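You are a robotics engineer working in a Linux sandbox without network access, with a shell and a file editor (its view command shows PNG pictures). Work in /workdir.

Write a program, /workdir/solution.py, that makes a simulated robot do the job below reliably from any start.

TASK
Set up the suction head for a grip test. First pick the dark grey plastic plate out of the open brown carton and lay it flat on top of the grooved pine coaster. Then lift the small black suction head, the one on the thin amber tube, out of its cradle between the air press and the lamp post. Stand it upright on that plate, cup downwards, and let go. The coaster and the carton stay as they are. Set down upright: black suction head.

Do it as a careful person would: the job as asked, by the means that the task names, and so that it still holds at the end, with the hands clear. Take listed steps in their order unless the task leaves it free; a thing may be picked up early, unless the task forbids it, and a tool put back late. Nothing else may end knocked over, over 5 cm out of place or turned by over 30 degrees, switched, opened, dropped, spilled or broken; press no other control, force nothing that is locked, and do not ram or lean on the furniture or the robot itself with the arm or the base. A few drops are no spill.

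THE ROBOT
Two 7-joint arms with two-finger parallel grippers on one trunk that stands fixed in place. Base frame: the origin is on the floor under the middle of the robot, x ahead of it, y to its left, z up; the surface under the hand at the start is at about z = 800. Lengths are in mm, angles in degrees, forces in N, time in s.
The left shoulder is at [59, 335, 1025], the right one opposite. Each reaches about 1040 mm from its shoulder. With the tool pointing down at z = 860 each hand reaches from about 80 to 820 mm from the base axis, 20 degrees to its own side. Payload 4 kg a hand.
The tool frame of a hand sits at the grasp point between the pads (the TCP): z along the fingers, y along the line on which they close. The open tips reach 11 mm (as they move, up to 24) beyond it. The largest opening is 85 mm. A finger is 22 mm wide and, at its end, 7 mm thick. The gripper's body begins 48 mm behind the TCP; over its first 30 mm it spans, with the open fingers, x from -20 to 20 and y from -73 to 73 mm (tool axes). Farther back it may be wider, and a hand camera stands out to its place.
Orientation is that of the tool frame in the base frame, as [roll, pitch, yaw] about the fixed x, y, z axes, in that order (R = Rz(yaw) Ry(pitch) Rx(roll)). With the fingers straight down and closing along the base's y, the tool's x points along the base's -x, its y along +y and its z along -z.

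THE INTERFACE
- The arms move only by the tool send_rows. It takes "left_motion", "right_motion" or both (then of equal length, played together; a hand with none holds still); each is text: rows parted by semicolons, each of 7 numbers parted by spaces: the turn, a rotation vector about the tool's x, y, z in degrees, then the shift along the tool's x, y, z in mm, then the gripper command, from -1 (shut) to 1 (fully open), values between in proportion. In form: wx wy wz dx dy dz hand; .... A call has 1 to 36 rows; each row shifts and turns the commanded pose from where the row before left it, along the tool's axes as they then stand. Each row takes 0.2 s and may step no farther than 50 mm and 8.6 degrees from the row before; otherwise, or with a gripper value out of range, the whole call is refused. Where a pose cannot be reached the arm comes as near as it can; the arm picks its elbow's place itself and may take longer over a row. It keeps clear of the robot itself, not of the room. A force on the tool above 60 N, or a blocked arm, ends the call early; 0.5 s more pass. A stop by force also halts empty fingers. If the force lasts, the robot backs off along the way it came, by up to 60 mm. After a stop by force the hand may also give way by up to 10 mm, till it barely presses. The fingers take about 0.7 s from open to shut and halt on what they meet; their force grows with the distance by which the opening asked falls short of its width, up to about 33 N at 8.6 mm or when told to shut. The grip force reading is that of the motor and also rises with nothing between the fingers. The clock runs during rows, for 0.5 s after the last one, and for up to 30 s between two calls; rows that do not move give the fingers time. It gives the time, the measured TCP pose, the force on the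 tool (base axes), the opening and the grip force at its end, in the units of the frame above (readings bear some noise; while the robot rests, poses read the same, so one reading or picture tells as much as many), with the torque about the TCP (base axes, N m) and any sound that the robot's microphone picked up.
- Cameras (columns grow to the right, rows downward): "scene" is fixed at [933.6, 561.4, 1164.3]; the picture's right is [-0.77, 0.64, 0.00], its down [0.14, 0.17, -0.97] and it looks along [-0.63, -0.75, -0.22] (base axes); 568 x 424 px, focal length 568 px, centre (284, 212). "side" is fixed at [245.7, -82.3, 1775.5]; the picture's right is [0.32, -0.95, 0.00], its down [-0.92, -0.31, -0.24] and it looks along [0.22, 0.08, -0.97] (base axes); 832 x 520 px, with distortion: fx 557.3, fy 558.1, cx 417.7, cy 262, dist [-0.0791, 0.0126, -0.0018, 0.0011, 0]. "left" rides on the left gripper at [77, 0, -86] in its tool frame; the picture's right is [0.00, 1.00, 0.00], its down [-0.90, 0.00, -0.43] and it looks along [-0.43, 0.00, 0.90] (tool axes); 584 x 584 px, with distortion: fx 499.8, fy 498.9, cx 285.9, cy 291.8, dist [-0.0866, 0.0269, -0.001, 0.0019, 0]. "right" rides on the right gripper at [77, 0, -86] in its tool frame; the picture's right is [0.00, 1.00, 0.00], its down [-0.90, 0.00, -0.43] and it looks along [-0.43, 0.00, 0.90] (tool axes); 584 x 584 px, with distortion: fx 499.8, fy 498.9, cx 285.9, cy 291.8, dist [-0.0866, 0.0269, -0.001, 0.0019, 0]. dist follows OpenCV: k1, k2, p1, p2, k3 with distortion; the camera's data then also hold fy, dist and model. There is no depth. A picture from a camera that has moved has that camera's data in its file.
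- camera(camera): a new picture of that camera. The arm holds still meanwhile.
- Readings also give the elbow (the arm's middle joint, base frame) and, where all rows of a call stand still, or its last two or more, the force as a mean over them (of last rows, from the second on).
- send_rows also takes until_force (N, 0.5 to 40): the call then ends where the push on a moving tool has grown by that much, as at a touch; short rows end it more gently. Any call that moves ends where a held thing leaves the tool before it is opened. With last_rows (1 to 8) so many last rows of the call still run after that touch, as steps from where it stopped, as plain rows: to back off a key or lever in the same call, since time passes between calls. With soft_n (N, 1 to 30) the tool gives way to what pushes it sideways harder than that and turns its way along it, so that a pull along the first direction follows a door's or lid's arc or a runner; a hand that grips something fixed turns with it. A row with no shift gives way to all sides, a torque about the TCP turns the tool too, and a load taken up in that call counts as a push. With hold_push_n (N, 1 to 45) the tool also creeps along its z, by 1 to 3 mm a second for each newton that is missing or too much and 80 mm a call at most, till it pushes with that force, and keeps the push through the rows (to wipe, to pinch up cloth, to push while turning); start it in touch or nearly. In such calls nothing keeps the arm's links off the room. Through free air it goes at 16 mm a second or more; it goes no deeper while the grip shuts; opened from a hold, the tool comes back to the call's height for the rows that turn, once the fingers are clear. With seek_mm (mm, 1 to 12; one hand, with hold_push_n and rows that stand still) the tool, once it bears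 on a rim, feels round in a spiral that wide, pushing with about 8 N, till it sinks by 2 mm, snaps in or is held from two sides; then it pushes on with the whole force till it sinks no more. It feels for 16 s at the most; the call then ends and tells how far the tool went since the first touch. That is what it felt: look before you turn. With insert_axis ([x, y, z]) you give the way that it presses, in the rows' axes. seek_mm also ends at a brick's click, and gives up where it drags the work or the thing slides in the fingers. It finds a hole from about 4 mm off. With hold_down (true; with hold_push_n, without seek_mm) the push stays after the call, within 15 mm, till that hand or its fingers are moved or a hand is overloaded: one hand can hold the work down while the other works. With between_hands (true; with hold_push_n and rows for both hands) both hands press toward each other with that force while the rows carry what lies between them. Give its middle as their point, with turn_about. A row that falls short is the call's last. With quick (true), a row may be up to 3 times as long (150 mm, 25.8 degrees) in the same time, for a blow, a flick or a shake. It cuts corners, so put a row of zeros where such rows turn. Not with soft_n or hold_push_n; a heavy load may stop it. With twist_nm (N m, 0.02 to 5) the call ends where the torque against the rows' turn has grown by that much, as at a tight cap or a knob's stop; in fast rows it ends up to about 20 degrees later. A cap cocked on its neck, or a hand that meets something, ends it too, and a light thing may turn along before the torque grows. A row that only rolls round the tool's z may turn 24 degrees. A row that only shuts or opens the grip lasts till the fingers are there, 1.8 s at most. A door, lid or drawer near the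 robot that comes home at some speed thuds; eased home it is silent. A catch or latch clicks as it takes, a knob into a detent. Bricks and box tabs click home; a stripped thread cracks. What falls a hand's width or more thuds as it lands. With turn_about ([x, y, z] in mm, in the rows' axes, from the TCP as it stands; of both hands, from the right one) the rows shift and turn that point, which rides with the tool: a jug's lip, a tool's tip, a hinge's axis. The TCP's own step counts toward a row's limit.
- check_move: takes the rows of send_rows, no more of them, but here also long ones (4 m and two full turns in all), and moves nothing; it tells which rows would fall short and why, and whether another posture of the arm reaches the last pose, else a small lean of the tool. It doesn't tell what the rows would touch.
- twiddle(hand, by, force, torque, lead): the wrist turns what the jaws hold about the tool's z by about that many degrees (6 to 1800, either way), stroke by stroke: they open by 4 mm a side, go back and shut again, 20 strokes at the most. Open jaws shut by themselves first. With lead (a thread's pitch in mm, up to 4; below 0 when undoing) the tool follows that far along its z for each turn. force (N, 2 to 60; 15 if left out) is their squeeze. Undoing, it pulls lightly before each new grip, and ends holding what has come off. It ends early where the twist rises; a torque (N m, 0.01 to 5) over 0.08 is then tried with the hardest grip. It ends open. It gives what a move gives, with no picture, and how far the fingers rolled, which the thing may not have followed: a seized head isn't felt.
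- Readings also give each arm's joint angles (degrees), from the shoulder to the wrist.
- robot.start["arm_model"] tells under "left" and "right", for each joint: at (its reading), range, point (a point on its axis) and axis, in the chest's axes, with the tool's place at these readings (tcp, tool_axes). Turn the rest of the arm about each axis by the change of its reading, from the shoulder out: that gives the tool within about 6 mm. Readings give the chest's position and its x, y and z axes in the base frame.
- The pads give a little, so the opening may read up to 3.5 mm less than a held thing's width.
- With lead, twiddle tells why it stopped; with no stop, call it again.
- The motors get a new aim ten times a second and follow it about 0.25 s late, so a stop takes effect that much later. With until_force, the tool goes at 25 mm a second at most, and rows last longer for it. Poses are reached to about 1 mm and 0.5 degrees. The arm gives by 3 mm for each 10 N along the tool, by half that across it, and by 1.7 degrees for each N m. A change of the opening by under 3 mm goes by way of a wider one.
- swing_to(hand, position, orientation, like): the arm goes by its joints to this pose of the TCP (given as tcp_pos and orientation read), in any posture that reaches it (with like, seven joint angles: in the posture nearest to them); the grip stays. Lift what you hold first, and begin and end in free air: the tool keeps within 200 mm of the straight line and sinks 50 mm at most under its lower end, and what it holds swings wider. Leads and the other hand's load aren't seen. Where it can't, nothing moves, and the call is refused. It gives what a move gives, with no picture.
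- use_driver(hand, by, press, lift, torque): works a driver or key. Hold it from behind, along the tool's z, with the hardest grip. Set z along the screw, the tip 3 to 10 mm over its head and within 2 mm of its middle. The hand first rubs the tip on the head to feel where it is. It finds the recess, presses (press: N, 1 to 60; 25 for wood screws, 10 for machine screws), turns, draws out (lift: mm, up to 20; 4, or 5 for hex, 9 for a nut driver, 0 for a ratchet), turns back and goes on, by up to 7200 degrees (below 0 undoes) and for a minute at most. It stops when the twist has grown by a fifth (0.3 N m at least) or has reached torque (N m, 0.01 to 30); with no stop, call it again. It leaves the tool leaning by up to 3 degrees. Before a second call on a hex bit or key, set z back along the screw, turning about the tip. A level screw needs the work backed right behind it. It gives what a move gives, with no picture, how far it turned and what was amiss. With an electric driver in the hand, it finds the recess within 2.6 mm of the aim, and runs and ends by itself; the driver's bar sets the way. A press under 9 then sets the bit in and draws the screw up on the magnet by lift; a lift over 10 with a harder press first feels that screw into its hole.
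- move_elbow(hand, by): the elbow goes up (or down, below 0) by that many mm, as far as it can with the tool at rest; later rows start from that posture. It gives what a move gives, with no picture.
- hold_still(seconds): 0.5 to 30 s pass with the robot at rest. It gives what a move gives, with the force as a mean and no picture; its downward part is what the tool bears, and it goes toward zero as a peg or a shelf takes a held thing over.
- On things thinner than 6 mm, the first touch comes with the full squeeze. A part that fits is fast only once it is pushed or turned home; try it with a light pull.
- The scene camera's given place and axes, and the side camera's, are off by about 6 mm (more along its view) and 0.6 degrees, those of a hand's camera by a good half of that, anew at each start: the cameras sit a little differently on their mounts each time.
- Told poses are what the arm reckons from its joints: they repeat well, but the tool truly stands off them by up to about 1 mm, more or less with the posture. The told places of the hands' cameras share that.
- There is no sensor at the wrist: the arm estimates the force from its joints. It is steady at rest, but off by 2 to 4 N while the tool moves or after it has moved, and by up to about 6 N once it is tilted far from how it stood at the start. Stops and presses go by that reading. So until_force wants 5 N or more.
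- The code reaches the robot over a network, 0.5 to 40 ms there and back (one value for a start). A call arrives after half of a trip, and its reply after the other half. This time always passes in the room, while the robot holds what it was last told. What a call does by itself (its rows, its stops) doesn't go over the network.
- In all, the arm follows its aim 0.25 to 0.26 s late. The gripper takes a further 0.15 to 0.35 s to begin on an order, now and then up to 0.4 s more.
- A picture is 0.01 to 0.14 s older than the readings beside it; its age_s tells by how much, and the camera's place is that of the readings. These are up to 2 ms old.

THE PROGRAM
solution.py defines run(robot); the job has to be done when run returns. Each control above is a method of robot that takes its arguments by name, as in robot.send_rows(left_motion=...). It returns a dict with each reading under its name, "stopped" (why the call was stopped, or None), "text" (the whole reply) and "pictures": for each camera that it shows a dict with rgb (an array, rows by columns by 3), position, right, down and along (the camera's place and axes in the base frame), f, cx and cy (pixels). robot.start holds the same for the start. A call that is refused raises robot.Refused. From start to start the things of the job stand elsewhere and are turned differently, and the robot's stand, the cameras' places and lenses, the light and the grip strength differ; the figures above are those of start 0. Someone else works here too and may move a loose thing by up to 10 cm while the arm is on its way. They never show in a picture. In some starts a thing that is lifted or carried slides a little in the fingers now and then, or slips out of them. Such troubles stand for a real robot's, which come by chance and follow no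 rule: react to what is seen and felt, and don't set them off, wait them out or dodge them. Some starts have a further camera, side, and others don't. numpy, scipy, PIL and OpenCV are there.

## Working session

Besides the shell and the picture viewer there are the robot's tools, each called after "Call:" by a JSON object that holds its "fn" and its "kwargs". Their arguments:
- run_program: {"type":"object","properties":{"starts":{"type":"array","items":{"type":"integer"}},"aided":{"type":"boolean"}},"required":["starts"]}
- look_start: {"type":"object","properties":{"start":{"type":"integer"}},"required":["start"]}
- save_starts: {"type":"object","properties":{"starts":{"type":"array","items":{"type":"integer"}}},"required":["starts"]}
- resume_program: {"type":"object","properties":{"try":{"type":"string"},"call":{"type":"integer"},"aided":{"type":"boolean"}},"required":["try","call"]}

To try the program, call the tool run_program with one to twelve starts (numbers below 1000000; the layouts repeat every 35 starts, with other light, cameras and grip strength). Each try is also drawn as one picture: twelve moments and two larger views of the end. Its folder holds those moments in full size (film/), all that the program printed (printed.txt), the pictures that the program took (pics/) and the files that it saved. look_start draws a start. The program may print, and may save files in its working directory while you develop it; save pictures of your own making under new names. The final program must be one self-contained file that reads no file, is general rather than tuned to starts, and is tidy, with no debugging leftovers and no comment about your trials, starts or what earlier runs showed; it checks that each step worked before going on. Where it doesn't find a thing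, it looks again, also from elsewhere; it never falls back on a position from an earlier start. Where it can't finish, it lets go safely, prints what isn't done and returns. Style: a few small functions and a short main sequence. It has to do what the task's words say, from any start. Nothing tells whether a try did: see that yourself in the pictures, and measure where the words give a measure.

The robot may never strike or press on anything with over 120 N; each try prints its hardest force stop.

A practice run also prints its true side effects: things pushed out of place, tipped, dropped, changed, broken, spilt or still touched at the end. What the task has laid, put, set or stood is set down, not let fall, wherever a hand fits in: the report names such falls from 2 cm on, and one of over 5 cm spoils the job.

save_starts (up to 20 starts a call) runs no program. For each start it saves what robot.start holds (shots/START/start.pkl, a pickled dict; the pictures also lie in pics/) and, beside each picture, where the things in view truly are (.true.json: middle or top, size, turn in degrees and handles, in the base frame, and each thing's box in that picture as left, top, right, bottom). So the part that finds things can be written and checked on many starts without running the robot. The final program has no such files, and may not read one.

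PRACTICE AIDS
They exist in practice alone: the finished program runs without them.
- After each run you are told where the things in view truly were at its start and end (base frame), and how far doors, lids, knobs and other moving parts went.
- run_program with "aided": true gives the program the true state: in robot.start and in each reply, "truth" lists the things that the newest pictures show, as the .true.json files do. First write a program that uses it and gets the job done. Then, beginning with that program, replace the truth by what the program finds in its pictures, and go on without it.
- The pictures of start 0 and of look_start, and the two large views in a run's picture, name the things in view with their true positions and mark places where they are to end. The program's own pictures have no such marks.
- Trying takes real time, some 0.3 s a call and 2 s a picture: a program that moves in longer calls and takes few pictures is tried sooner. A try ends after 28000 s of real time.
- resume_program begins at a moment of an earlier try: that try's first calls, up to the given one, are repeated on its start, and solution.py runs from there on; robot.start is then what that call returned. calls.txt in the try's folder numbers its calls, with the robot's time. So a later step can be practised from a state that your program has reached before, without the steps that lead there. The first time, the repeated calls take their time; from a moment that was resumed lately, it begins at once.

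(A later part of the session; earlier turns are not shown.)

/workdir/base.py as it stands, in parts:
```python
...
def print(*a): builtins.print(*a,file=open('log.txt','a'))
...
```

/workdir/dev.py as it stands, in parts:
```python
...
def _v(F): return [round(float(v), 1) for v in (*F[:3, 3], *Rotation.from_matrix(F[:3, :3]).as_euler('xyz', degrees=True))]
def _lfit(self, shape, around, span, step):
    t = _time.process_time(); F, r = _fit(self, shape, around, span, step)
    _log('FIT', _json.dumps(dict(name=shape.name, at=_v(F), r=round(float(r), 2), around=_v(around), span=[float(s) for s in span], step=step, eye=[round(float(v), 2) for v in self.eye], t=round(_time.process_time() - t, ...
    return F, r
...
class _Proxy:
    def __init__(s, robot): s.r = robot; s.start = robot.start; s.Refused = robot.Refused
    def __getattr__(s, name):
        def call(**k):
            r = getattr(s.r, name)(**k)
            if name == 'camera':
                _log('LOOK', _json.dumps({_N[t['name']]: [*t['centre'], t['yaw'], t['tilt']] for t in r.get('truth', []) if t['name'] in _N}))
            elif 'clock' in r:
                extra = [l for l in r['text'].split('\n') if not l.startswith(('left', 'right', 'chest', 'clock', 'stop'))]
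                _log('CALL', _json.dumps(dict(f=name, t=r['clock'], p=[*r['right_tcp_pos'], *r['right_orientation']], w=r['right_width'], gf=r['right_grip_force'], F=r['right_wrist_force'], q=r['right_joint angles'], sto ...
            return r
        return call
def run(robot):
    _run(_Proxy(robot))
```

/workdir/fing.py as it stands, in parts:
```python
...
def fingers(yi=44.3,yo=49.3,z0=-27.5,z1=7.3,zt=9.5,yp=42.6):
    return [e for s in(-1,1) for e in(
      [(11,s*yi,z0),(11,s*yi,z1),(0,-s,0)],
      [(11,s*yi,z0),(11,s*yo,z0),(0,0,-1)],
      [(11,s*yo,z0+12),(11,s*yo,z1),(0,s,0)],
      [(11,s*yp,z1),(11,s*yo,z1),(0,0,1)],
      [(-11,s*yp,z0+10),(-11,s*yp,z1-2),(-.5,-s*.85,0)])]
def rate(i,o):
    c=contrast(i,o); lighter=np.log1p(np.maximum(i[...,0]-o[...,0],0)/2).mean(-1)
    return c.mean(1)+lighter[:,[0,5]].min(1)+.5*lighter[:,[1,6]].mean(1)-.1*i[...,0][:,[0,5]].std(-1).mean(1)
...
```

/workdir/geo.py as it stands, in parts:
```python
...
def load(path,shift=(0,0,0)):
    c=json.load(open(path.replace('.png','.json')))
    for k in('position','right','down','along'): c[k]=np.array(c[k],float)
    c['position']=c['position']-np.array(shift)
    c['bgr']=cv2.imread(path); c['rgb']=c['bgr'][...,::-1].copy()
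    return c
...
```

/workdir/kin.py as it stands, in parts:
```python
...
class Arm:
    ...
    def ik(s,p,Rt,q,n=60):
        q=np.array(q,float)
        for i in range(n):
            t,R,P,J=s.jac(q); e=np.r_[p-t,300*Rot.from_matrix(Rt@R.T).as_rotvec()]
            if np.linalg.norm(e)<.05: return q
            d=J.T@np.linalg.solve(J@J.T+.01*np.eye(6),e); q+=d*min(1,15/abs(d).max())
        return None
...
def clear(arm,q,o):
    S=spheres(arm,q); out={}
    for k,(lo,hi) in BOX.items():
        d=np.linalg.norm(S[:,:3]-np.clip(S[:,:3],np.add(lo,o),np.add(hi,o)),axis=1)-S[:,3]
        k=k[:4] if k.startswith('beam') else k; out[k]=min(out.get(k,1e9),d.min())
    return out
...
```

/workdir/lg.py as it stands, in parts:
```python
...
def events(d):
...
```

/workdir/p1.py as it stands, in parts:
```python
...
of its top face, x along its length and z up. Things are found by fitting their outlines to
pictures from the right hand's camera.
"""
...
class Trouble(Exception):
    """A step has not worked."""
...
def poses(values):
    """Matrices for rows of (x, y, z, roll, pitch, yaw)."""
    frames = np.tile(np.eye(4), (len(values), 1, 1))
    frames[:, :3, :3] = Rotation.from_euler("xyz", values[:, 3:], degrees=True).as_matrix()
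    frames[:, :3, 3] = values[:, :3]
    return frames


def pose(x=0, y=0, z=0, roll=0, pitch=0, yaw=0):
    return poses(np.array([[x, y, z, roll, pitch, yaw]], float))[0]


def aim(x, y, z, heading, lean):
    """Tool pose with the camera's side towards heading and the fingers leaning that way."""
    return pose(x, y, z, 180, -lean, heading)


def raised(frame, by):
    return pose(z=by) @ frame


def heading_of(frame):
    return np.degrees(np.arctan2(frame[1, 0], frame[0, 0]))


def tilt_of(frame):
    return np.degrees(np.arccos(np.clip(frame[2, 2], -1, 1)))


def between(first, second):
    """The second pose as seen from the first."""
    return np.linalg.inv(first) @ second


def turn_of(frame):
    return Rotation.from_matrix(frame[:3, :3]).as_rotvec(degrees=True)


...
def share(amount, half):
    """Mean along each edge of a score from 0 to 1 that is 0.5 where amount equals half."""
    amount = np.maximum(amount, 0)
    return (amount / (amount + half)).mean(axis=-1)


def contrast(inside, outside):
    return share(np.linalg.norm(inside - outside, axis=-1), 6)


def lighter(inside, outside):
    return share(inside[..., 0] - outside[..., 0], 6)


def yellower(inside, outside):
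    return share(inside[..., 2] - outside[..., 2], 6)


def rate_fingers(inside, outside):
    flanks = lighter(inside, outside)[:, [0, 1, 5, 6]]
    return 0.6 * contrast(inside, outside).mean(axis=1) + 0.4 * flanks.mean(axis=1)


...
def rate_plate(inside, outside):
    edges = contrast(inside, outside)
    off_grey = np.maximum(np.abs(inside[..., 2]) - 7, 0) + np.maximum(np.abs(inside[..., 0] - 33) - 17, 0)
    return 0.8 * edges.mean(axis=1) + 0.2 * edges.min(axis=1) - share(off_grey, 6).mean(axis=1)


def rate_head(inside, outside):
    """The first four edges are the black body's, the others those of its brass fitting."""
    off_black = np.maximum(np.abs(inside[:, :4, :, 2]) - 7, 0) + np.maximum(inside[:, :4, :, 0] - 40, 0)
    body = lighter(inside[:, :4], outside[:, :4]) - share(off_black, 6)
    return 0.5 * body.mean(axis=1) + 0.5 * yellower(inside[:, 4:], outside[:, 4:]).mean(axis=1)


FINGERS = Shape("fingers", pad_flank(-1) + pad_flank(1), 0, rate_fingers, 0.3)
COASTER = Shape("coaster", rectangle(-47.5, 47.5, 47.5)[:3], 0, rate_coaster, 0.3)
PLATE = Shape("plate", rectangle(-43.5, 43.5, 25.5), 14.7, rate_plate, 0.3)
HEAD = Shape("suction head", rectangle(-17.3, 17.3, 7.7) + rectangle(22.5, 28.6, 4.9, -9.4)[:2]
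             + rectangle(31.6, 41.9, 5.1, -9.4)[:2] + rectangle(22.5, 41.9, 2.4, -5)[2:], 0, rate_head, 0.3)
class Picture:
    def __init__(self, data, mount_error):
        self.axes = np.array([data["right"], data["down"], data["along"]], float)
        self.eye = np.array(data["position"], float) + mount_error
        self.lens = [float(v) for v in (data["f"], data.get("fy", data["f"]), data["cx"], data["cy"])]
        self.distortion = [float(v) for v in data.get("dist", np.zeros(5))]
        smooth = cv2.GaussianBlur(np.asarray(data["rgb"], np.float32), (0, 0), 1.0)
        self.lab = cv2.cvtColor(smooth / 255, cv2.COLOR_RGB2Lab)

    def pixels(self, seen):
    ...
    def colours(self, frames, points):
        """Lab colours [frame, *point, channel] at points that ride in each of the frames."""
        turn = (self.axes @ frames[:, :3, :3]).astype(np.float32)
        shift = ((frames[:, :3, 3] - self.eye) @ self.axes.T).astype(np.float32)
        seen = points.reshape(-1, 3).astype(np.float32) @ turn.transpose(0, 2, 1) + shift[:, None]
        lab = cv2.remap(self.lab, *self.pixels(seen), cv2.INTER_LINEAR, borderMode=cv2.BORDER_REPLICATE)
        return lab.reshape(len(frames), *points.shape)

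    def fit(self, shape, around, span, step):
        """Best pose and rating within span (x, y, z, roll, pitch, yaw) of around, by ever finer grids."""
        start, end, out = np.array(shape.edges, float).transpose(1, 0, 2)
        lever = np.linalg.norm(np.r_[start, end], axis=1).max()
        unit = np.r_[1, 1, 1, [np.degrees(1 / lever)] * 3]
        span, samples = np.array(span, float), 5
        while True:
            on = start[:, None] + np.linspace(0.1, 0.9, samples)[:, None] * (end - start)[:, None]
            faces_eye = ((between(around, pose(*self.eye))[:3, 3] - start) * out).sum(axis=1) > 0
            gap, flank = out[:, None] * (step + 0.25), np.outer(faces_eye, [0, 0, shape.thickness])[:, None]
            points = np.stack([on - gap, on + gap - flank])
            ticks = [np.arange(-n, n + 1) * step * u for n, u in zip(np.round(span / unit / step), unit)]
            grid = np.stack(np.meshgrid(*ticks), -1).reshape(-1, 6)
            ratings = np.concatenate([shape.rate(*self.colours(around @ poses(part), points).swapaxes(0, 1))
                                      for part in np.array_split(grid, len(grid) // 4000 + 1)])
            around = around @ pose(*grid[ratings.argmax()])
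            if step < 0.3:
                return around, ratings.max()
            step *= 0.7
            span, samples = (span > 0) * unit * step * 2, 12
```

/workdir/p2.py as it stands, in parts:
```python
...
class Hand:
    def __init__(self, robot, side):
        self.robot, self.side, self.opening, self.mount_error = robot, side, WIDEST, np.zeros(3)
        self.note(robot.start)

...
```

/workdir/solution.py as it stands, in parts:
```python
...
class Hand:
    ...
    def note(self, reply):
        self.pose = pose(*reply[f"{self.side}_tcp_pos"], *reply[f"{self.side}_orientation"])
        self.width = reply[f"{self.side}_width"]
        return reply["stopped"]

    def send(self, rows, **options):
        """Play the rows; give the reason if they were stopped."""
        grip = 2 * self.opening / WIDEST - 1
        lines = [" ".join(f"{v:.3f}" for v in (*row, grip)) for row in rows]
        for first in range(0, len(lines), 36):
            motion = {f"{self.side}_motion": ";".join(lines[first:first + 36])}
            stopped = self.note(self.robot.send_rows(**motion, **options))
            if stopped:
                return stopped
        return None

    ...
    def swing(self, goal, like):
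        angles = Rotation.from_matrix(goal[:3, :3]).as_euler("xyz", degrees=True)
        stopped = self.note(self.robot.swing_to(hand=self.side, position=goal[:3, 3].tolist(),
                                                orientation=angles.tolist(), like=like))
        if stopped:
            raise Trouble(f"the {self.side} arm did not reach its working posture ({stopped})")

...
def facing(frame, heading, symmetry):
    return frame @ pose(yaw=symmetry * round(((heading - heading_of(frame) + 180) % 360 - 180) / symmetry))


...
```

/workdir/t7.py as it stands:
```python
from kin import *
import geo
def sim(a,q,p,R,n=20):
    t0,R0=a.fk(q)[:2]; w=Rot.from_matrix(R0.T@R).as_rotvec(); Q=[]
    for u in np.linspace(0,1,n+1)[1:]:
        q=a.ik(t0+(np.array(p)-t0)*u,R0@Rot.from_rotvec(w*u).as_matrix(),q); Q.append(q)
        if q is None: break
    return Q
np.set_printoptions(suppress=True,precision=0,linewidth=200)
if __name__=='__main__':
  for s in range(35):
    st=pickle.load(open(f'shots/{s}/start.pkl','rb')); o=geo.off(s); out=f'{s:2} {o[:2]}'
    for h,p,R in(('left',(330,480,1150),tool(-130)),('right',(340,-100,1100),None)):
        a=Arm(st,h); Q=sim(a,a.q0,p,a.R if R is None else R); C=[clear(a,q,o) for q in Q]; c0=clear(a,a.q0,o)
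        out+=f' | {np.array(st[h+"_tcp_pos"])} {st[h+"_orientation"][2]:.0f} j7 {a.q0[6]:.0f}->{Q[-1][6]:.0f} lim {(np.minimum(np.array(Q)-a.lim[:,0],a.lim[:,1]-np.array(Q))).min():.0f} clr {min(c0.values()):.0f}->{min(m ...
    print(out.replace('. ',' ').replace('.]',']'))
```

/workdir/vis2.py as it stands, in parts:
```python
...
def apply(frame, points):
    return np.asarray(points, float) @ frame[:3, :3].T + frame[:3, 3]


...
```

```bash
cd /workdir && cp p1.py p1_v1.py && cp p2.py p2_v1.py && python - <<'E'
s=open('p1.py').read()
s=s.replace('''    def __init__(self, data, mount_error):''','''    def __init__(self, data, mount_error=0, gains=1):''')
s=s.replace('''        smooth = cv2.GaussianBlur(np.asarray(data["rgb"], np.float32), (0, 0), 1.0)
        self.lab = cv2.cvtColor(smooth / 255, cv2.COLOR_RGB2Lab)
''','''        self.rgb = cv2.GaussianBlur(np.asarray(data["rgb"], np.float32), (0, 0), 1.0)
        self.lab = cv2.cvtColor(np.minimum(self.rgb * gains / 255, 1).astype(np.float32), cv2.COLOR_RGB2Lab)
''')
i=s.index('    def fit(')
s=s[:i]+'''    def fit(self, shape, around, span):
        """Best pose and rating within span (x, y, z, roll, pitch, yaw) of around, by ever finer grids."""
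        start, end, out = np.array(shape.edges, float).transpose(1, 0, 2)
        lever = np.linalg.norm(np.r_[start, end], axis=1).max()
        unit = np.r_[1, 1, 1, [np.degrees(1 / lever)] * 3]
        reach, step, samples = np.array(span) / unit, 1.0, 5
        while np.prod(2 * np.ceil(reach / step) + 1) > 250000:
            step *= 1.1
        counts = np.ceil(reach / step)
        while step > 0.2:
            on = start[:, None] + np.linspace(0.1, 0.9, samples)[:, None] * (end - start)[:, None]
            faces_eye = ((between(around, pose(*self.eye))[:3, 3] - start) * out).sum(axis=1) > 0
            gap, flank = out[:, None] * (step + 0.25), np.outer(faces_eye, [0, 0, shape.thickness])[:, None]
            points = np.stack([on - gap, on + gap - flank])
            grid = np.stack(np.meshgrid(*(np.arange(-n, n + 1) for n in counts)), -1).reshape(-1, 6) * step * unit
            ratings = np.concatenate([shape.rate(*self.colours(around @ poses(part), points).swapaxes(0, 1))
                                      for part in np.array_split(grid, len(grid) // 4000 + 1)])
            around = around @ pose(*grid[ratings.argmax()])
            counts, step, samples = 2 * (reach > 0), 0.7 * step, 12
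        return around, ratings.max()
'''
s=s.replace('''def rate_fingers(''','''def not_grey(colours, darkest, lightest):
    lightness, blue_yellow = colours[..., 0], colours[..., 2]
    return share(abs(lightness - lightness.clip(darkest, lightest)) + abs(blue_yellow - blue_yellow.clip(-6, 4)), 6)


def rate_fingers(''')
s=s.replace('''    off_grey = np.maximum(np.abs(inside[..., 2]) - 7, 0) + np.maximum(np.abs(inside[..., 0] - 33) - 17, 0)
    return 0.8 * edges.mean(axis=1) + 0.2 * edges.min(axis=1) - share(off_grey, 6).mean(axis=1)''','''    return 0.8 * edges.mean(axis=1) + 0.2 * edges.min(axis=1) - not_grey(inside, 16, 52).mean(axis=1)''')
s=s.replace('''    off_black = np.maximum(np.abs(inside[:, :4, :, 2]) - 7, 0) + np.maximum(inside[:, :4, :, 0] - 40, 0)
    body = lighter(inside[:, :4], outside[:, :4]) - share(off_black, 6)''','''    body = lighter(inside[:, :4], outside[:, :4]) - not_grey(inside[:, :4], 0, 45)''')
open('p1.py','w').write(s)
E
cat > fp.py <<'E'
import sys
from lg import *
from geo import load
import p1,time
def pics(d):
    F=sorted(glob.glob(d+'/pics/*_right.png')); rgb=load(F[1])['rgb'].reshape(-1,3).astype(float)
    g=165/np.median(rgb[(rgb.max(1)<245)&(rgb.min(1)>70)],0); out=[]
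    for k,v in events(d):
        if k=='FIT':
            c=load(F[v['n']]); P=Picture(c,0,g); P.eye=np.array(v['eye']); P.bgr=c['bgr']; out.append((P,v))
    return out
RUNS=[d for d in sorted(glob.glob('runs/009_*')+glob.glob('runs/010_*')) if '112' not in d]
if __name__=='__main__':
  R={}
  for d in RUNS:
    L=pics(d); co=pose(*L[1][1]['truth'][:2],870)
    def T(k,P,sh,ar,sp):
        F,r=P.fit(sh,ar,sp); R.setdefault(k,[]).append([r,*between(co,F)[:2,3]])
    T('plate@station-none',L[1][0],PLATE,co@pose(z=14.7),(60,60,0,0,0,90))
    T('plate@station wide-none',L[1][0],PLATE,co@pose(-50,0,14.7),(130,130,0,0,0,90))
    T('plate@bench-none',L[2][0],PLATE,co@pose(-270,40,-51.3),(130,90,0,0,0,90))
    T('plate@bench',L[2][0],PLATE,co@pose(-300,200,-51.3),(130,130,0,0,0,90))
    T('plate@nest',L[7][0],PLATE,co@pose(0,0,14.7),(50,50,0,0,0,90))
    T('plate@nest+head',L[12][0],PLATE,co@pose(0,0,14.7),(50,50,0,0,0,90))
    T('coaster',L[1][0],COASTER,pose(690,-115,870),(120,130,0,0,0,45))
    T('coaster-none',L[2][0],COASTER,pose(400,50,870),(120,130,0,0,0,45))
    T('coaster-none2',L[1][0],COASTER,co@pose(0,200),(120,90,0,0,0,45))
    T('head far',L[1][0],HEAD,co@pose(0,-115,38,yaw=-90),(70,70,0,0,0,60))
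    T('head',L[8][0],HEAD,co@pose(0,-115,38,yaw=-90),(70,70,0,0,0,60))
    T('head-none',L[12][0],HEAD,co@pose(0,-140,38,yaw=-90),(70,50,0,0,0,60))
    T('head on plate-none',L[7][0],HEAD,co@pose(0,0,60.7,yaw=-35),(40,30,0,0,0,60))
    T('head on plate',L[12][0],HEAD,co@pose(0,0,60.7,yaw=-35),(40,30,0,0,0,60))
  for k,v in R.items():
    v=np.array(v); print(f'{k:24}',np.sort(v[:,0]*100).round().astype(int),v[:,1:].mean(0),v[:,1:].std(0))
E
time python fp.py
```

```text
plate@station-none       [11 14 18 19 19 20 20 22 22 22 23 26 27] [-48.2 -52.9] [32.1  7.6]
plate@station wide-none  [16 18 19 22 23 27 28 29 30 32 33 41 44] [-56.4 -12.4] [58.5 73.6]
plate@bench-none         [36 37 42 44 50 51 51 51 53 53 53 53 53] [-143.2  126.1] [1.4 2.4]
plate@bench              [52 52 53 53 53 55 55 55 55 55 57 58 59] [-309.5  209.6] [3.6 0.8]
plate@nest               [49 50 58 59 60 62 62 63 64 66 66 67 69] [ 0.5 -0.4] [3.7 2.2]
plate@nest+head          [45 49 50 51 55 56 56 60 61 62 64 65 66] [ 1.6 -0.7] [3.8 2.1]
coaster                  [54 55 56 56 56 56 56 57 57 57 57 58 59] [ 1.5 -0.3] [2.  1.4]
coaster-none             [28 30 30 30 31 31 31 31 32 32 32 32 33] [-301.1  215.9] [3.2 6.3]
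coaster-none2            [ 6  7  8  8  8  9  9 10 10 11 14 14 14] [ 65.8 225.8] [23.1 17.8]
head far                 [30 31 34 35 38 39 39 39 39 39 40 40 41] [ -16.4 -118. ] [1.7 1.5]
head                     [59 60 61 62 63 63 63 63 64 64 65 67 67] [ -16.6 -118. ] [1.1 1.3]
head-none                [17 17 18 18 19 19 19 19 20 20 21 21 26] [  -9.1 -117.3] [17.2 18.4]
head on plate-none       [16 17 17 17 18 18 19 20 22 23 24 24 25] [-31.    1.7] [ 5.5 12.3]
head on plate            [19 19 33 35 38 39 39 40 40 41 42 45 46] [ 1.3 -1.8] [6.2 4. ]
real	2m28.525s
user	2m12.356s
sys	0m7.215s
```

```bash
cd /workdir && python - <<'E'
s=open('p1.py').read()
s=s.replace('''    edges = contrast(inside, outside)
    return 0.8 * edges.mean(axis=1) + 0.2 * edges.min(axis=1) - not_grey(inside, 16, 52).mean(axis=1)''','''    """An evenly grey patch with four clear edges, best of all on cardboard or pine."""
    edges = contrast(inside, outside)
    uneven = share(abs(inside[..., 0] - inside[..., 0].mean(axis=(1, 2), keepdims=True)) - 4, 12)
    extras = 0.2 * yellower(outside, inside) - not_grey(inside, 16, 52) - uneven
    return 0.6 * edges.mean(axis=1) + 0.4 * edges.min(axis=1) + extras.mean(axis=1)''')
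open('p1.py','w').write(s)
s=open('fp.py').read()
s=s.replace("F,r=P.fit(sh,ar,sp);","if len(sys.argv)>1 and sys.argv[1] not in k: return\n        F,r=P.fit(sh,ar,sp);")
s=s.replace("    T('coaster',","    for i in(3,4,6): T(f'plate {i}',L[i][0],PLATE,pose(*L[i][1]['around']),L[i][1]['span'])\n    T('coaster',")
open('fp.py','w').write(s)
E
python fp.py plate@; python fp.py 'plate '
```

```text
plate@station-none       [-30 -29 -27 -19 -18 -15 -11 -10  -7  -3   1   4  11] [-23.1 -45.9] [51.7 33.1]
plate@station wide-none  [-17 -16 -14  -9  -7  -7  -2   6  23  27  28  28  29] [-92.  -37.1] [49.4 79.6]
plate@bench-none         [ 6 12 13 16 17 17 18 19 19 19 20 23 26] [-143.1  120. ] [1.1 5.2]
plate@bench              [58 58 60 60 60 61 62 62 62 62 64 65 66] [-309.5  209.6] [3.6 0.8]
plate@nest               [49 57 57 60 60 64 66 66 68 68 70 73 75] [ 0.8 -0.3] [3.8 2.3]
plate@nest+head          [44 49 53 55 55 58 59 65 65 67 69 69 70] [ 1.7 -0.7] [3.8 2. ]
plate 3                  [69 69 70 70 71 71 71 72 72 73 74 74 76] [-309.3  208.8] [3.7 0.5]
plate 4                  [48 48 48 49 49 50 50 51 51 51 52 52 58] [-309.4  209.6] [3.8 0.5]
plate 6                  [59 60 61 61 62 62 63 64 64 65 65 66 67] [-64.   -5.5] [3.5 2.3]
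```

```bash
cd /workdir && sed -i 's/rate_coaster, 0.3)/rate_coaster, 0.37)/; s/rate_plate, 0.3)/rate_plate, 0.35)/; s/rate_fingers, 0.3)/rate_fingers, 0.45)/' p1.py && cat > p2.py <<'E'


# The hands

WIDEST = 85


class Hand:
    def __init__(self, robot, side):
        self.robot, self.side, self.opening = robot, side, WIDEST
        self.mount_error, self.gains = np.zeros(3), np.ones(3)
        self.grasp, self.trail = None, []  # the last grasp, and the poses passed since
        self.note(robot.start)

    def note(self, reply):
        self.pose = pose(*reply[f"{self.side}_tcp_pos"], *reply[f"{self.side}_orientation"])
        self.width = reply[f"{self.side}_width"]
        return reply["stopped"]

    def send(self, rows, **options):
        """Play the rows; give the reason if they were stopped."""
        grip = 2 * self.opening / WIDEST - 1
        lines = [" ".join(f"{v:.3f}" for v in (*row, grip)) for row in rows]
        for first in range(0, len(lines), 36):
            motion = {f"{self.side}_motion": ";".join(lines[first:first + 36])}
            stopped = self.note(self.robot.send_rows(**motion, **options))
            if stopped:
                return stopped
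        return None

    def rows(self, goals, step):
        """Rows along straight lines through the goals."""
        rows = []
        for here, goal in zip((self.pose, *goals), goals):
            change = between(here, goal)
            turn, shift = turn_of(change), change[:3, 3]
            count = int(max(np.linalg.norm(shift) / step, np.linalg.norm(turn) / 7)) + 1
            for k in range(count):
                back = Rotation.from_rotvec(-turn * k / count, degrees=True)
                rows.append([*turn / count, *back.apply(shift / count)])
        return rows

    def move(self, *goals, step=35):
        stopped = self.send(self.rows(goals, step))
        if stopped or distance(self.pose, goals[-1]) > 12:
            raise Trouble(f"the {self.side} hand's move fell short ({stopped or 'out of reach'})")
        self.trail += goals

    def feel(self, goal, step, force):
        """Go towards the goal, but no farther than a touch; give the distance left."""
        self.send(self.rows([goal], step), until_force=force)
        return distance(self.pose, goal)

    def jaws(self, opening):
        self.opening = opening
        self.send([[0] * 6] * 2)

    def holds(self):
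        return self.opening == 0 and abs(self.width - self.grasp.width) < 3.5

    def swing(self, goal, like):
        angles = Rotation.from_matrix(goal[:3, :3]).as_euler("xyz", degrees=True)
        stopped = self.note(self.robot.swing_to(hand=self.side, position=goal[:3, 3].tolist(),
                                                orientation=angles.tolist(), like=like))
        if stopped:
            raise Trouble(f"the {self.side} arm did not reach its working posture ({stopped})")

    def look(self):
        data = self.robot.camera(camera=self.side)["pictures"][self.side]
        return Picture(data, self.pose[:3, :3] @ self.mount_error, self.gains)

    def find(self, shape, around, span, leaning=False):
        """The shape's pose in a new picture, or None. If leaning, it need not lie level."""
        picture = self.look()
        found, rating = picture.fit(shape, around, span)
        if leaning and rating < shape.least + 0.25:
            free, free_rating = picture.fit(shape, found, (8, 8, 20, 24, 24, 8))
            if free_rating > rating + 0.08:
                found, rating = free, free_rating
        return found if rating >= shape.least else None


# The work station; "nest" is the coaster's frame

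BENCH = 800
PLATE_IN_CARTON = BENCH + 4 + PLATE.thickness
COASTER_TOP = BENCH + 70
HEAD_IN_CRADLE = BENCH + 108
HEAD_HEIGHT = 46
CLEAR_HEIGHT = BENCH + 165

WORKING_POSTURE = [82, 30, 60, 80, -35, 80, 68]
OVER_BENCH = aim(380, 60, 1050, 90, 10)
OVER_STATION = aim(500, -100, 1130, 0, 35)

# Tool poses in the nest's frame: the way in between the press and the lamp post, and two viewpoints.
LOW_BEFORE_GAP = aim(-275, 70, 20, 50, 10)
HIGH_BEFORE_GAP = aim(-195, 5, 135, 15, 10)
BEFORE_NEST = aim(-70, -5, 145, 0, 16)
BESIDE_NEST = aim(-35, -50, 115, 0, 10)
OVER_CRADLE = aim(-29, -95, 100, 0, 10)

# pose: of the tool in the thing's frame; hover: height for the last look; near: what that look covers.
Grasp = namedtuple("Grasp", "shape pose opening width hover near")
PLATE_GRASP = Grasp(PLATE, aim(0, 0, -12.2, 0, 10) @ pose(z=-20.6), 63, 51, 65, (40, 40, 0, 0, 0, 30))
HEAD_GRASP = Grasp(HEAD, aim(1.5, 0, -17, 0, 14) @ pose(z=-24), 28, 16.5, 25, (12, 12, 0, 0, 0, 0))


# Finding things

def search(hand, shape, views, leaning=False):
    """Look from one viewpoint after another; a view is (viewpoint, middle of the area, span)."""
    for viewpoint, around, span in views:
        if distance(hand.pose, viewpoint) > 3:
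            hand.move(viewpoint)
        found = hand.find(shape, around, span, leaning)
        if found is not None:
            return found
    raise Trouble(f"the {shape.name} is nowhere to be seen")


def find_coaster(hand):
    area = pose(690, -115, COASTER_TOP), (130, 150, 0, 0, 0, 45)
    return search(hand, COASTER, [(pose(x, y) @ OVER_STATION, *area) for x, y in ((0, 0), (50, -15), (0, 40))])


def find_plate(hand, nest):
    """In the carton or elsewhere on the free strip of the bench, or else about the coaster."""
    level = PLATE_IN_CARTON - COASTER_TOP
    views = [(nest @ aim(-290, y, 180, 90, 10), nest @ pose(-310, y + 10, level), (130, 130, 0, 0, 0, 90))
             for y in (190, 300, 70)]
    area = nest @ pose(z=PLATE.thickness), (70, 70, 0, 0, 0, 90)
    views += [(OVER_STATION, *area), (nest @ BESIDE_NEST, *area)]
    return search(hand, PLATE, views, leaning=True)


def find_head(hand, nest, plate):
    """In or near its cradle, or else standing on the plate."""
    cradle = nest @ pose(0, -115, HEAD_IN_CRADLE - COASTER_TOP, yaw=-90), (70, 70, 0, 0, 0, 60)
    on_plate = plate @ pose(z=HEAD_HEIGHT, yaw=-45), (35, 25, 0, 0, 0, 60)
    return search(hand, HEAD, [(nest @ OVER_CRADLE, *cradle), (nest @ BESIDE_NEST, *on_plate),
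                               (nest @ BESIDE_NEST, *cradle), (nest @ BEFORE_NEST, *on_plate)])


# Handling things

def pick(hand, grasp, place, lift):
    """Look once more from close by, grip the thing and lift it."""
    hand.opening = grasp.opening
    hand.move(*(raised(place @ grasp.pose, grasp.hover + extra) for extra in (20, 0)))
    place = hand.find(grasp.shape, place, grasp.near, leaning=grasp is PLATE_GRASP)
    if place is None:
        raise Trouble(f"the {grasp.shape.name} is no longer where it was")
    goal = place @ grasp.pose
    hand.move(raised(goal, grasp.hover - 5))
    if hand.feel(goal, 5, 9) > 4:
        raise Trouble(f"the fingers do not get round the {grasp.shape.name}")
    hand.grasp, hand.trail = grasp, [goal]
    hand.jaws(0)
    if not hand.holds() or hand.feel(raised(goal, 10), 5, 15) > 5:
        raise Trouble(f"the {grasp.shape.name} does not come away in the fingers")
    hand.move(raised(goal, lift), step=15)
    check_hold(hand)


def check_hold(hand):
    """Make sure that the load is still there; give how far it has slid down in the fingers."""
    gripped = hand.pose @ np.linalg.inv(hand.grasp.pose)
    seen = hand.find(hand.grasp.shape, raised(gripped, -5), (4, 2, 10, 0, 4, 0)) if hand.holds() else None
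    if seen is None:
        raise Trouble(f"the {hand.grasp.shape.name} has slipped")
    return gripped[2, 3] - seen[2, 3]


def set_down(hand, goal):
    """Lower the load towards the tool pose until it bears on what is below, let go and rise."""
    hand.move(raised(goal, 20), step=25)
    left = np.inf
    for _ in range(4):
        before, left = left, hand.feel(raised(goal, -6), 1.5, 6)
        if left < 2 or before - left < 2:
            break
    if not hand.holds():
        raise Trouble(f"the {hand.grasp.shape.name} has slipped")
    hand.jaws(hand.grasp.opening + 5)
    hand.move(raised(hand.pose, 40), step=12)


def back_off(hand):
    """Take any load back along the way it came and set it down, then raise the hand."""
    if hand.holds() and hand.trail:
        source, *way = hand.trail
        hand.trail = []
        if way:
            hand.move(*reversed(way), step=25)
        set_down(hand, source)
    if hand.opening == 0:
        hand.jaws(min(hand.width + 12, WIDEST))
    hand.move(raised(hand.pose, max(CLEAR_HEIGHT - hand.pose[2, 3], 0)), step=15)


# The job

def get_ready(hand):
    """Clear the left hand away and bring the right one over the bench, clear of the lamp post."""
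    Hand(hand.robot, "left").move(aim(330, 480, 1150, -130, 0))
    hand.move(aim(340, -100, 1100, heading_of(hand.pose), 0))
    hand.swing(OVER_BENCH, WORKING_POSTURE)


def set_up_camera(hand):
    """Take white from the steel bench, and the camera's true place from the fingers in its picture."""
    rgb = hand.look().rgb.reshape(-1, 3)
    lit = rgb[rgb.max(axis=1) < 245]
    hand.gains = 165 / np.median(lit[lit.min(axis=1) >= np.percentile(lit.min(axis=1), 25)], axis=0)
    for viewpoint in (OVER_BENCH, pose(y=-90) @ OVER_BENCH, pose(-50, 120) @ OVER_BENCH):
        hand.move(viewpoint)
        seen = hand.find(FINGERS, hand.pose, (10, 10, 14, 0, 0, 0))
        if seen is not None:
            hand.mount_error = -between(hand.pose, seen)[:3, 3]
            return
    raise Trouble("the hand's camera does not show the fingers")


def carry_to_nest(hand, nest):
    """Low over the bench, then up over the hoses. A plate that hangs by its rim is set down first."""
    hand.move(nest @ LOW_BEFORE_GAP)
    if check_hold(hand) > 5:
        set_down(hand, raised(hand.pose, BENCH - COASTER_TOP) @ pose())
        raise Trouble("the plate has slid in the fingers")
    hand.move(nest @ HIGH_BEFORE_GAP, nest @ BEFORE_NEST)


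def lay_plate(hand):
    """Give the poses of the coaster and of the plate lying on it."""
    nest = find_coaster(hand)
    plate = find_plate(hand, nest)
    on_bench = between(nest, plate)[0, 3] < -150
    pick(hand, PLATE_GRASP, facing(plate, 60 if on_bench else -30), 62)
    if on_bench:
        hand.move(nest @ LOW_BEFORE_GAP)
        if check_hold(hand) > 5:
            below = pose(*hand.pose[:2, 3], BENCH + PLATE.thickness, yaw=heading_of(hand.pose))
            set_down(hand, below @ PLATE_GRASP.pose)
            raise Trouble("the plate keeps sliding in the fingers")
        hand.move(nest @ HIGH_BEFORE_GAP, nest @ BEFORE_NEST)
    area = nest, (100, 100, 0, 0, 0, 30)
    nest = search(hand, COASTER, [(nest @ pose(x) @ BEFORE_NEST, *area) for x in (0, -30)])
    check_hold(hand)
    place = nest @ pose(z=PLATE.thickness)
    hand.move(raised(place @ PLATE_GRASP.pose, 70))
    set_down(hand, place @ PLATE_GRASP.pose)
    area = place, (30, 30, 0, 0, 0, 30)
    plate = search(hand, PLATE, [(raised(hand.pose, 35), *area), (nest @ BESIDE_NEST, *area)], leaning=True)
    if distance(plate, place) > 15 or tilt_of(plate) > 6:
        raise Trouble("the plate does not lie flat on the middle of the coaster")
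    return nest, plate


def stand_head(hand, nest, plate):
    pick(hand, HEAD_GRASP, find_head(hand, nest, plate), 50)
    place = plate @ pose(z=HEAD_HEIGHT, yaw=-35)  # the fitting points the way that the tube runs
    hand.move(raised(place @ HEAD_GRASP.pose, 27), step=15)
    check_hold(hand)
    set_down(hand, place @ HEAD_GRASP.pose)
    area = place, (12, 12, 0, 0, 0, 25)
    search(hand, HEAD, [(nest @ viewpoint, *area) for viewpoint in (BESIDE_NEST, BEFORE_NEST)])


def attempt(step, hand, *known):
    """Do a step; after a trouble, back off and begin it anew with a fresh look."""
    for tries_left in range(4, -1, -1):
        try:
            return step(hand, *known)
        except Trouble as trouble:
            print(f"Trouble: {trouble}.")
            back_off(hand)
            if not tries_left:
                raise


def run(robot):
    hand = Hand(robot, "right")
    to_do = ["the plate is not laid on the coaster", "the suction head is not stood on the plate"]
    try:
        get_ready(hand)
        set_up_camera(hand)
        nest, plate = attempt(lay_plate, hand)
        to_do.pop(0)
        attempt(stand_head, hand, nest, plate)
        to_do.pop(0)
        hand.move(nest @ BEFORE_NEST, OVER_STATION)
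    except (Trouble, robot.Refused) as trouble:
        print(f"Stopped: {trouble}.")
    print(f"Not done: {' and '.join(to_do)}." if to_do else "Done: the suction head stands on the plate.")
E
python - <<'E'
s=open('/workdir/p2.py').read()
i=s.index('def carry_to_nest'); j=s.index('def lay_plate'); s=s[:i]+s[j:]
open('/workdir/p2.py','w').write(s)
s=open('/workdir/p1.py').read()
s=s.replace('''def between(''','''def facing(frame, heading):
    """The frame or its half turn about z, whichever points nearer to heading."""
    return frame if np.cos(np.radians(heading_of(frame) - heading)) >= 0 else frame @ pose(yaw=180)


def distance(first, second):
    return np.linalg.norm(first[:3, 3] - second[:3, 3])


def between(''')
open('/workdir/p1.py','w').write(s)
s=open('/workdir/dev.py').read()
s=s.replace("span, step):","span):").replace("around, span, step)","around, span)").replace(" step=step,","")
s=s.replace("def run(robot):","_print = print\ndef _tee(*a, **k):\n    _print(*a, **k)\n    if not k: _print('TXT', *a, file=open('log.txt', 'a'))\nprint = _tee\ndef run(robot):")
s=s.replace("            r = getattr(s.r, name)(**k)\n","""            if name == 'send_rows' and 'right_motion' in k:
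                g = float(k['right_motion'].split()[-1])
                if s.g == -1 and g > -1: s.camera(camera='right')
                s.g = g
            r = getattr(s.r, name)(**k)
""").replace("s.Refused = robot.Refused","s.Refused = robot.Refused; s.g = 1")
open('/workdir/dev.py','w').write(s)
E
cat p1.py p2.py > prog.py; cat prog.py dev.py > solution.py
cat > t8.py <<'E'
import kin,pickle,numpy as np
from t7 import sim
from prog import *
np.set_printoptions(suppress=True,precision=0,linewidth=200)
st=pickle.load(open('shots/0/start.pkl','rb')); a=kin.Arm(st,'right')
out={}
for o in [(0,0,0),(0,50,0),(0,-50,0),(50,0,0),(50,50,0),(50,-50,0)]:
    n=pose(669+o[0],-115+o[1],870); pl=n@pose(-310,210,-51.3,yaw=90)@PLATE_GRASP.pose; g=n@pose(z=14.7)@PLATE_GRASP.pose
    h=n@pose(-16,-117,38,yaw=-90)@HEAD_GRASP.pose; s=n@pose(z=60.7,yaw=-35)@HEAD_GRASP.pose
    q=a.ik(OVER_BENCH[:3,3],OVER_BENCH[:3,:3],WORKING_POSTURE)
    path=[('station',OVER_STATION),('st2',pose(50,-15)@OVER_STATION),('st3',pose(0,40)@OVER_STATION),('b1',n@aim(-290,190,180,90,10)),('b2',n@aim(-290,300,180,90,10)),('b3',n@aim(-290,70,180,90,10)),('station2',OVER_STATION),('beside0',n@BESIDE_NEST),('station3',OVER_STATION),('b1b',n@aim(-290,190,180,90,10)),('pick',pl),('lift',raised(pl,62)),('low',n@LOW_BEFORE_GAP),('high',n@HIGH_BEFORE_GAP),('before',n@BEFORE_NEST),('before-30',n@pose(-30)@BEFORE_NEST),('g70',raised(g,70)),('g',g),('g75',raised(g,75)),('cradle',n@OVER_CRADLE),('h45',raised(h,45)),('h',h),('h50',raised(h,50)),('cradle2',n@OVER_CRADLE),('h50b',raised(h,50)),('s27',raised(s,27)),('s',s),('s48',raised(s,48)),('beside',n@BESIDE_NEST),('before2',n@BEFORE_NEST),('end',OVER_STATION)]
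    for k,G in path:
        Q=sim(a,q,G[:3,3],G[:3,:3],12)
        if Q[-1] is None: out.setdefault(k,[]).append('UNREACH'); continue
        q=Q[-1]; C=[kin.clear(a,x,o) for x in Q]; m={kk:min(c[kk] for c in C) for kk in C[0]}; w=min(m,key=m.get)
        lim=np.minimum(np.array(Q)-a.lim[:,0],a.lim[:,1]-np.array(Q)).min()
        out.setdefault(k,[]).append(f'{w}{m[w]:.0f} e{q[3]:.0f} l{lim:.0f}')
for k,v in out.items(): print(f'{k:10}',' | '.join(v))
E
python t8.py
```

```text
station    post84 e97 l40 | post34 e97 l40 | post134 e97 l40 | post100 e97 l40 | lamp52 e97 l40 | post145 e97 l40
st2        post68 e92 l48 | post18 e92 l48 | post118 e92 l48 | post69 e92 l48 | post20 e92 l48 | post119 e92 l48
st3        post73 e93 l52 | post23 e93 l52 | press121 e93 l52 | post74 e93 l52 | post25 e93 l52 | post124 e93 l52
b1         post133 e79 l37 | post87 e70 l34 | press162 e86 l39 | post143 e71 l33 | post101 e62 l30 | press180 e78 l35
b2         press188 e57 l29 | press188 e43 l24 | press188 e68 l33 | press188 e48 l25 | press188 e31 l19 | press188 e60 l29
b3         lamp122 e94 l30 | lamp122 e88 l26 | lamp122 e99 l34 | lamp122 e86 l27 | lamp122 e81 l22 | lamp123 e91 l30
station2   post84 e97 l44 | post34 e97 l43 | lamp113 e97 l43 | post100 e97 l41 | lamp52 e97 l40 | lamp117 e97 l42
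beside0    post45 e71 l42 | post29 e67 l39 | post53 e74 l46 | post43 e58 l36 | post26 e53 l33 | post50 e61 l38
station3   post45 e97 l44 | post29 e97 l42 | post53 e97 l48 | post43 e97 l39 | post26 e97 l37 | post50 e97 l41
b1b        post96 e79 l39 | post51 e70 l35 | post142 e86 l42 | post110 e71 l35 | lamp68 e62 l31 | post152 e78 l37
pick       beam156 e100 l42 | beam156 e91 l38 | beam156 e107 l38 | beam156 e93 l38 | beam156 e84 l34 | beam156 e100 l40
lift       beam167 e96 l46 | beam167 e88 l54 | beam167 e104 l38 | beam167 e89 l53 | beam167 e81 l54 | beam167 e96 l45
low        beam98 e113 l32 | beam98 e107 l38 | beam98 e118 l27 | beam98 e106 l39 | beam98 e100 l45 | beam98 e111 l34
high       post72 e96 l33 | post72 e91 l39 | post72 e100 l28 | post72 e88 l40 | post72 e83 l43 | post72 e92 l36
before     press54 e79 l46 | press54 e74 l43 | press54 e83 l46 | press54 e68 l41 | press54 e63 l39 | press54 e73 l43
before-30  press56 e85 l46 | press56 e80 l43 | press56 e89 l49 | press56 e75 l41 | press56 e70 l39 | press56 e79 l43
g70        press31 e61 l37 | press31 e55 l34 | press31 e66 l40 | press31 e45 l31 | press31 e37 l28 | press31 e51 l33
g          beam12 e68 l38 | beam12 e62 l35 | beam12 e73 l40 | beam12 e54 l32 | beam12 e47 l29 | beam12 e59 l34
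g75        beam12 e61 l36 | beam12 e54 l33 | beam12 e65 l39 | beam12 e44 l30 | beam12 e36 l27 | beam12 e50 l33
cradle     post22 e74 l37 | post16 e71 l34 | post27 e77 l40 | post19 e61 l31 | post13 e58 l28 | post25 e64 l33
h45        post29 e54 l20 | post23 e48 l17 | post34 e58 l23 | post26 e34 l14 | post19 e24 l10 | post32 e40 l17
h          post79 e59 l20 | post71 e54 l17 | post79 e63 l23 | post65 e41 l15 | post37 e33 l11 | post79 e46 l17
h50        post79 e53 l19 | post69 e47 l16 | post79 e57 l22 | post63 e33 l13 | post33 e23 l10 | post79 e39 l16
cradle2    post22 e74 l22 | post16 e71 l19 | post27 e77 l25 | post19 e61 l16 | post13 e58 l13 | post25 e64 l19
h50b       post30 e53 l19 | post23 e47 l16 | post34 e57 l22 | post26 e33 l13 | post20 e23 l9 | post32 e39 l16
s27        press30 e58 l20 | press30 e51 l17 | press30 e64 l23 | press30 e42 l15 | press30 e31 l11 | press30 e49 l18
s          press30 e61 l33 | press30 e54 l29 | press30 e67 l37 | press30 e46 l28 | press30 e36 l24 | press30 e53 l31
s48        press30 e56 l30 | press30 e47 l26 | press30 e62 l34 | press30 e38 l25 | press30 e26 l20 | press30 e46 l28
beside     press33 e71 l31 | press33 e67 l28 | press33 e74 l35 | press33 e58 l26 | press33 e53 l22 | press33 e61 l29
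before2    press54 e79 l39 | press54 e74 l36 | press54 e83 l41 | press54 e68 l33 | post54 e63 l31 | press54 e73 l35
end        press60 e97 l46 | post34 e97 l43 | press57 e97 l48 | press63 e97 l42 | post43 e97 l39 | press60 e97 l44
```

```bash
cd /workdir && cat > fp2.py <<'E'
from fp import *
R={}
for d in RUNS:
    L=pics(d); co=pose(*L[1][1]['truth'][:2],870)
    def T(k,P,ar,sp):
        F,r=P.fit(PLATE,ar,sp); t=time.time(); F2,r2=P.fit(PLATE,F,(8,8,20,24,24,8)); R.setdefault(k,[]).append([r,r2,tilt_of(F2),F2[2,3]-F[2,3],time.time()-t])
    T('station-none',L[1][0],co@pose(z=14.7),(70,70,0,0,0,90))
    T('bench-none',L[2][0],co@pose(-270,40,-51.3),(130,90,0,0,0,90))
    T('bench',L[2][0],pose(*L[2][1]['at']),(20,20,0,0,0,20))
    T('hover',L[3][0],pose(*L[3][1]['at']),(20,20,0,0,0,20))
    T('hover, 4 mm off',L[3][0],raised(pose(*L[3][1]['at']),4),(20,20,0,0,0,20))
    T('nest',L[7][0],co@pose(0,0,14.7),(30,30,0,0,0,30))
for k,v in R.items():
    v=np.array(v); print(k,'\n  r',(v[:,0]*100).round().astype(int),'gain',((v[:,1]-v[:,0])*100).round().astype(int),'\n  tilt',v[:,2].round().astype(int),'dz',v[:,3].round(1),v[:,4].max().round(1))
E
time python fp2.py
```

```text
station-none 
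  r [ 22 -15 -13 -12 -13 -11  -7  17  -1  11 -15   7 -11] gain [ 4 30 20 27 25 26 14  9 10  1 22 10 29] 
  tilt [34 42 39 41 33 34 24 32 39 13 28 13 43] dz [-23.3  17.   -7.6  10.2  23.9  16.3  -0.6  35.    1.    7.9 -31.   35.5  14.9] 1.2
bench-none 
  r [13 17 26 20 18  6 19 19 17 23 19 16 12] gain [16 15 24 13 16 32 10 -3 37 -1  5  5 14] 
  tilt [19 23 14 27 29 14 23 11 13 10 25  7 10] dz [ 22.7  22.9  18.2  18.3  21.   14.2   8.2  11.8  11.4   0.5 -29.4   5.5  13.7] 1.2
bench 
  r [63 61 63 60 63 61 66 67 61 60 64 63 66] gain [-1  0  0  2  1  0  2 -1 -1  5  0 -1 -2] 
  tilt [15 17  7  7 10 20  5 15 16  6 21 15 14] dz [-1.5  0.5 -1.2  0.5 -0.5 -0.1 -1.8 -4.1 -4.4  1.2  0.2 -2.8 -3.3] 1.2
hover 
  r [73 71 73 70 72 71 75 77 71 70 73 72 74] gain [1 0 1 1 0 1 0 1 1 0 0 0 1] 
  tilt [2 2 2 3 2 2 2 2 3 2 3 2 2] dz [ 0.4  0.3  0.4  0.3  0.8  0.7  0.2  0.9 -0.3  0.3  0.2  0.6  0.7] 1.2
hover, 4 mm off 
  r [25 32 27 42 34 28 41 36 12 23 28 35 47] gain [49 39 46 30 38 44 34 42 61 47 46 38 29] 
  tilt [1 2 2 2 2 3 1 2 2 1 1 2 1] dz [-3.8 -3.7 -3.1 -3.3 -3.7 -2.8 -3.9 -3.  -4.2 -4.4 -4.1 -3.3 -3. ] 1.1
nest 
  r [75 59 69 58 72 51 64 74 60 66 67 68 61] gain [  1  -3   1   2   1   1 -24   4   1   4  -1   0  -1] 
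  tilt [ 2 17  1  7  1  5 18  4  7  9 10  2  2] dz [ 0.6  3.2  0.5 -2.2 -0.7  2.4 -1.4  2.4 -3.3  2.1 -0.2  0.8  1.2] 1.2
real	1m46.269s
user	1m51.262s
sys	0m1.890s
```

```bash
cd /workdir && python - <<'E'
s=open('p2.py').read()
def rep(a,b):
    global s
    assert a in s,a
    s=s.replace(a,b)
rep("if free_rating > rating + 0.08:","if free_rating > max(rating + 0.1, shape.least + 0.15):")
rep("OVER_STATION = aim(500, -100, 1130, 0, 35)","OVER_STATION = aim(500, -85, 1130, 0, 35)")
rep("OVER_CRADLE = aim(-29, -95, 100, 0, 10)","OVER_CRADLE = aim(-25, -85, 100, 0, 6)")
rep("((0, 0), (50, -15), (0, 40))","((0, 0), (45, 10), (-40, 10))")
rep("nest @ pose(-310, y + 10, level), (130, 130, 0, 0, 0, 90))","nest @ pose(-320, y + 10, level), (115, 130, 0, 0, 0, 90))")
rep("""    hand.move(raised(goal, 20), step=25)
""","""    if distance(hand.pose, raised(goal, APPROACH)) > 3:
        hand.move(raised(goal, APPROACH), step=25)
""")
rep("raised(goal, -6), 1.5, 6)","raised(goal, -6), 1.8, 6)")
rep("CLEAR_HEIGHT = BENCH + 165\n","CLEAR_HEIGHT = BENCH + 165\nAPPROACH = 27  # the last stretch down goes by feel\n")
rep("hand.move(raised(place @ HEAD_GRASP.pose, 27), step=15)","hand.move(raised(place @ HEAD_GRASP.pose, APPROACH), step=15)")
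rep('''# The job
''','''def let_go(hand):
    """The last resort: set any load down on whatever is below it."""
    if hand.opening == 0:
        start = hand.pose
        if hand.holds():
            hand.feel(raised(start, BENCH + 20 - start[2, 3]), 3, 6)
        hand.jaws(min(hand.width + 12, WIDEST))
        hand.feel(raised(start, 20), 5, 20)


# The job
''')
rep('''        print(f"Stopped: {trouble}.")
''','''        print(f"Stopped: {trouble}.")
        let_go(hand)
''')
open('p2.py','w').write(s)
E
cat p1.py p2.py > prog.py; cat prog.py dev.py > solution.py
cat > st.py <<'E'
import sys
from lg import *
R={}
for d in sys.argv[1:]:
    sl=[];n=0;txt=[];last=None
    for k,v in events(d):
        if k=='FIT':
            held=v['call']['gf']>10; key=(v['name'],tuple(int(x) for x in v['span']),int(round(v['eye'][2]/50)*50) if v['name']=='coaster' else 0)
            R.setdefault(key,[]).append([*(v['err'] if v['err'] is not None else [0]*4),v['r']])
            if v['span'][:2]==[4,2]: sl.append(round(v['around'][2]+5-v['at'][2]))
            last=None
        if k=='LOOK': last=v
        if k=='CALL':
            if last and last['call']['gf']>10 and v['gf']<10:
                t=last['truth']; t=t.get('plate' if last['call']['w']>40 else 'head'); sl.append(f"rel z{t[2]:.0f} t{t[4]}" if t else 'rel?')
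            last=None
            if v['o'].get('until_force')==6: sl.append(('T' if v['stop'] else 'n')+f"{v['p'][2]:.1f}")
            elif v['stop']: sl.append(v['stop'][:100])
            if v['x']: sl.append(v['x'])
            T=v['t']
        if k=='TXT': sl.append(v[4:64] if 'Done' not in v else 'OK')
    print(d[5:],T,' '.join(map(str,sl)))
for k,v in R.items():
    v=np.array(v); print(k,len(v),v[:,:4].mean(0),v[:,:4].std(0),abs(v[:,:4]).max(0),v[:,4].min(),v[:,4].max())
E
```

```text
(no output)
```

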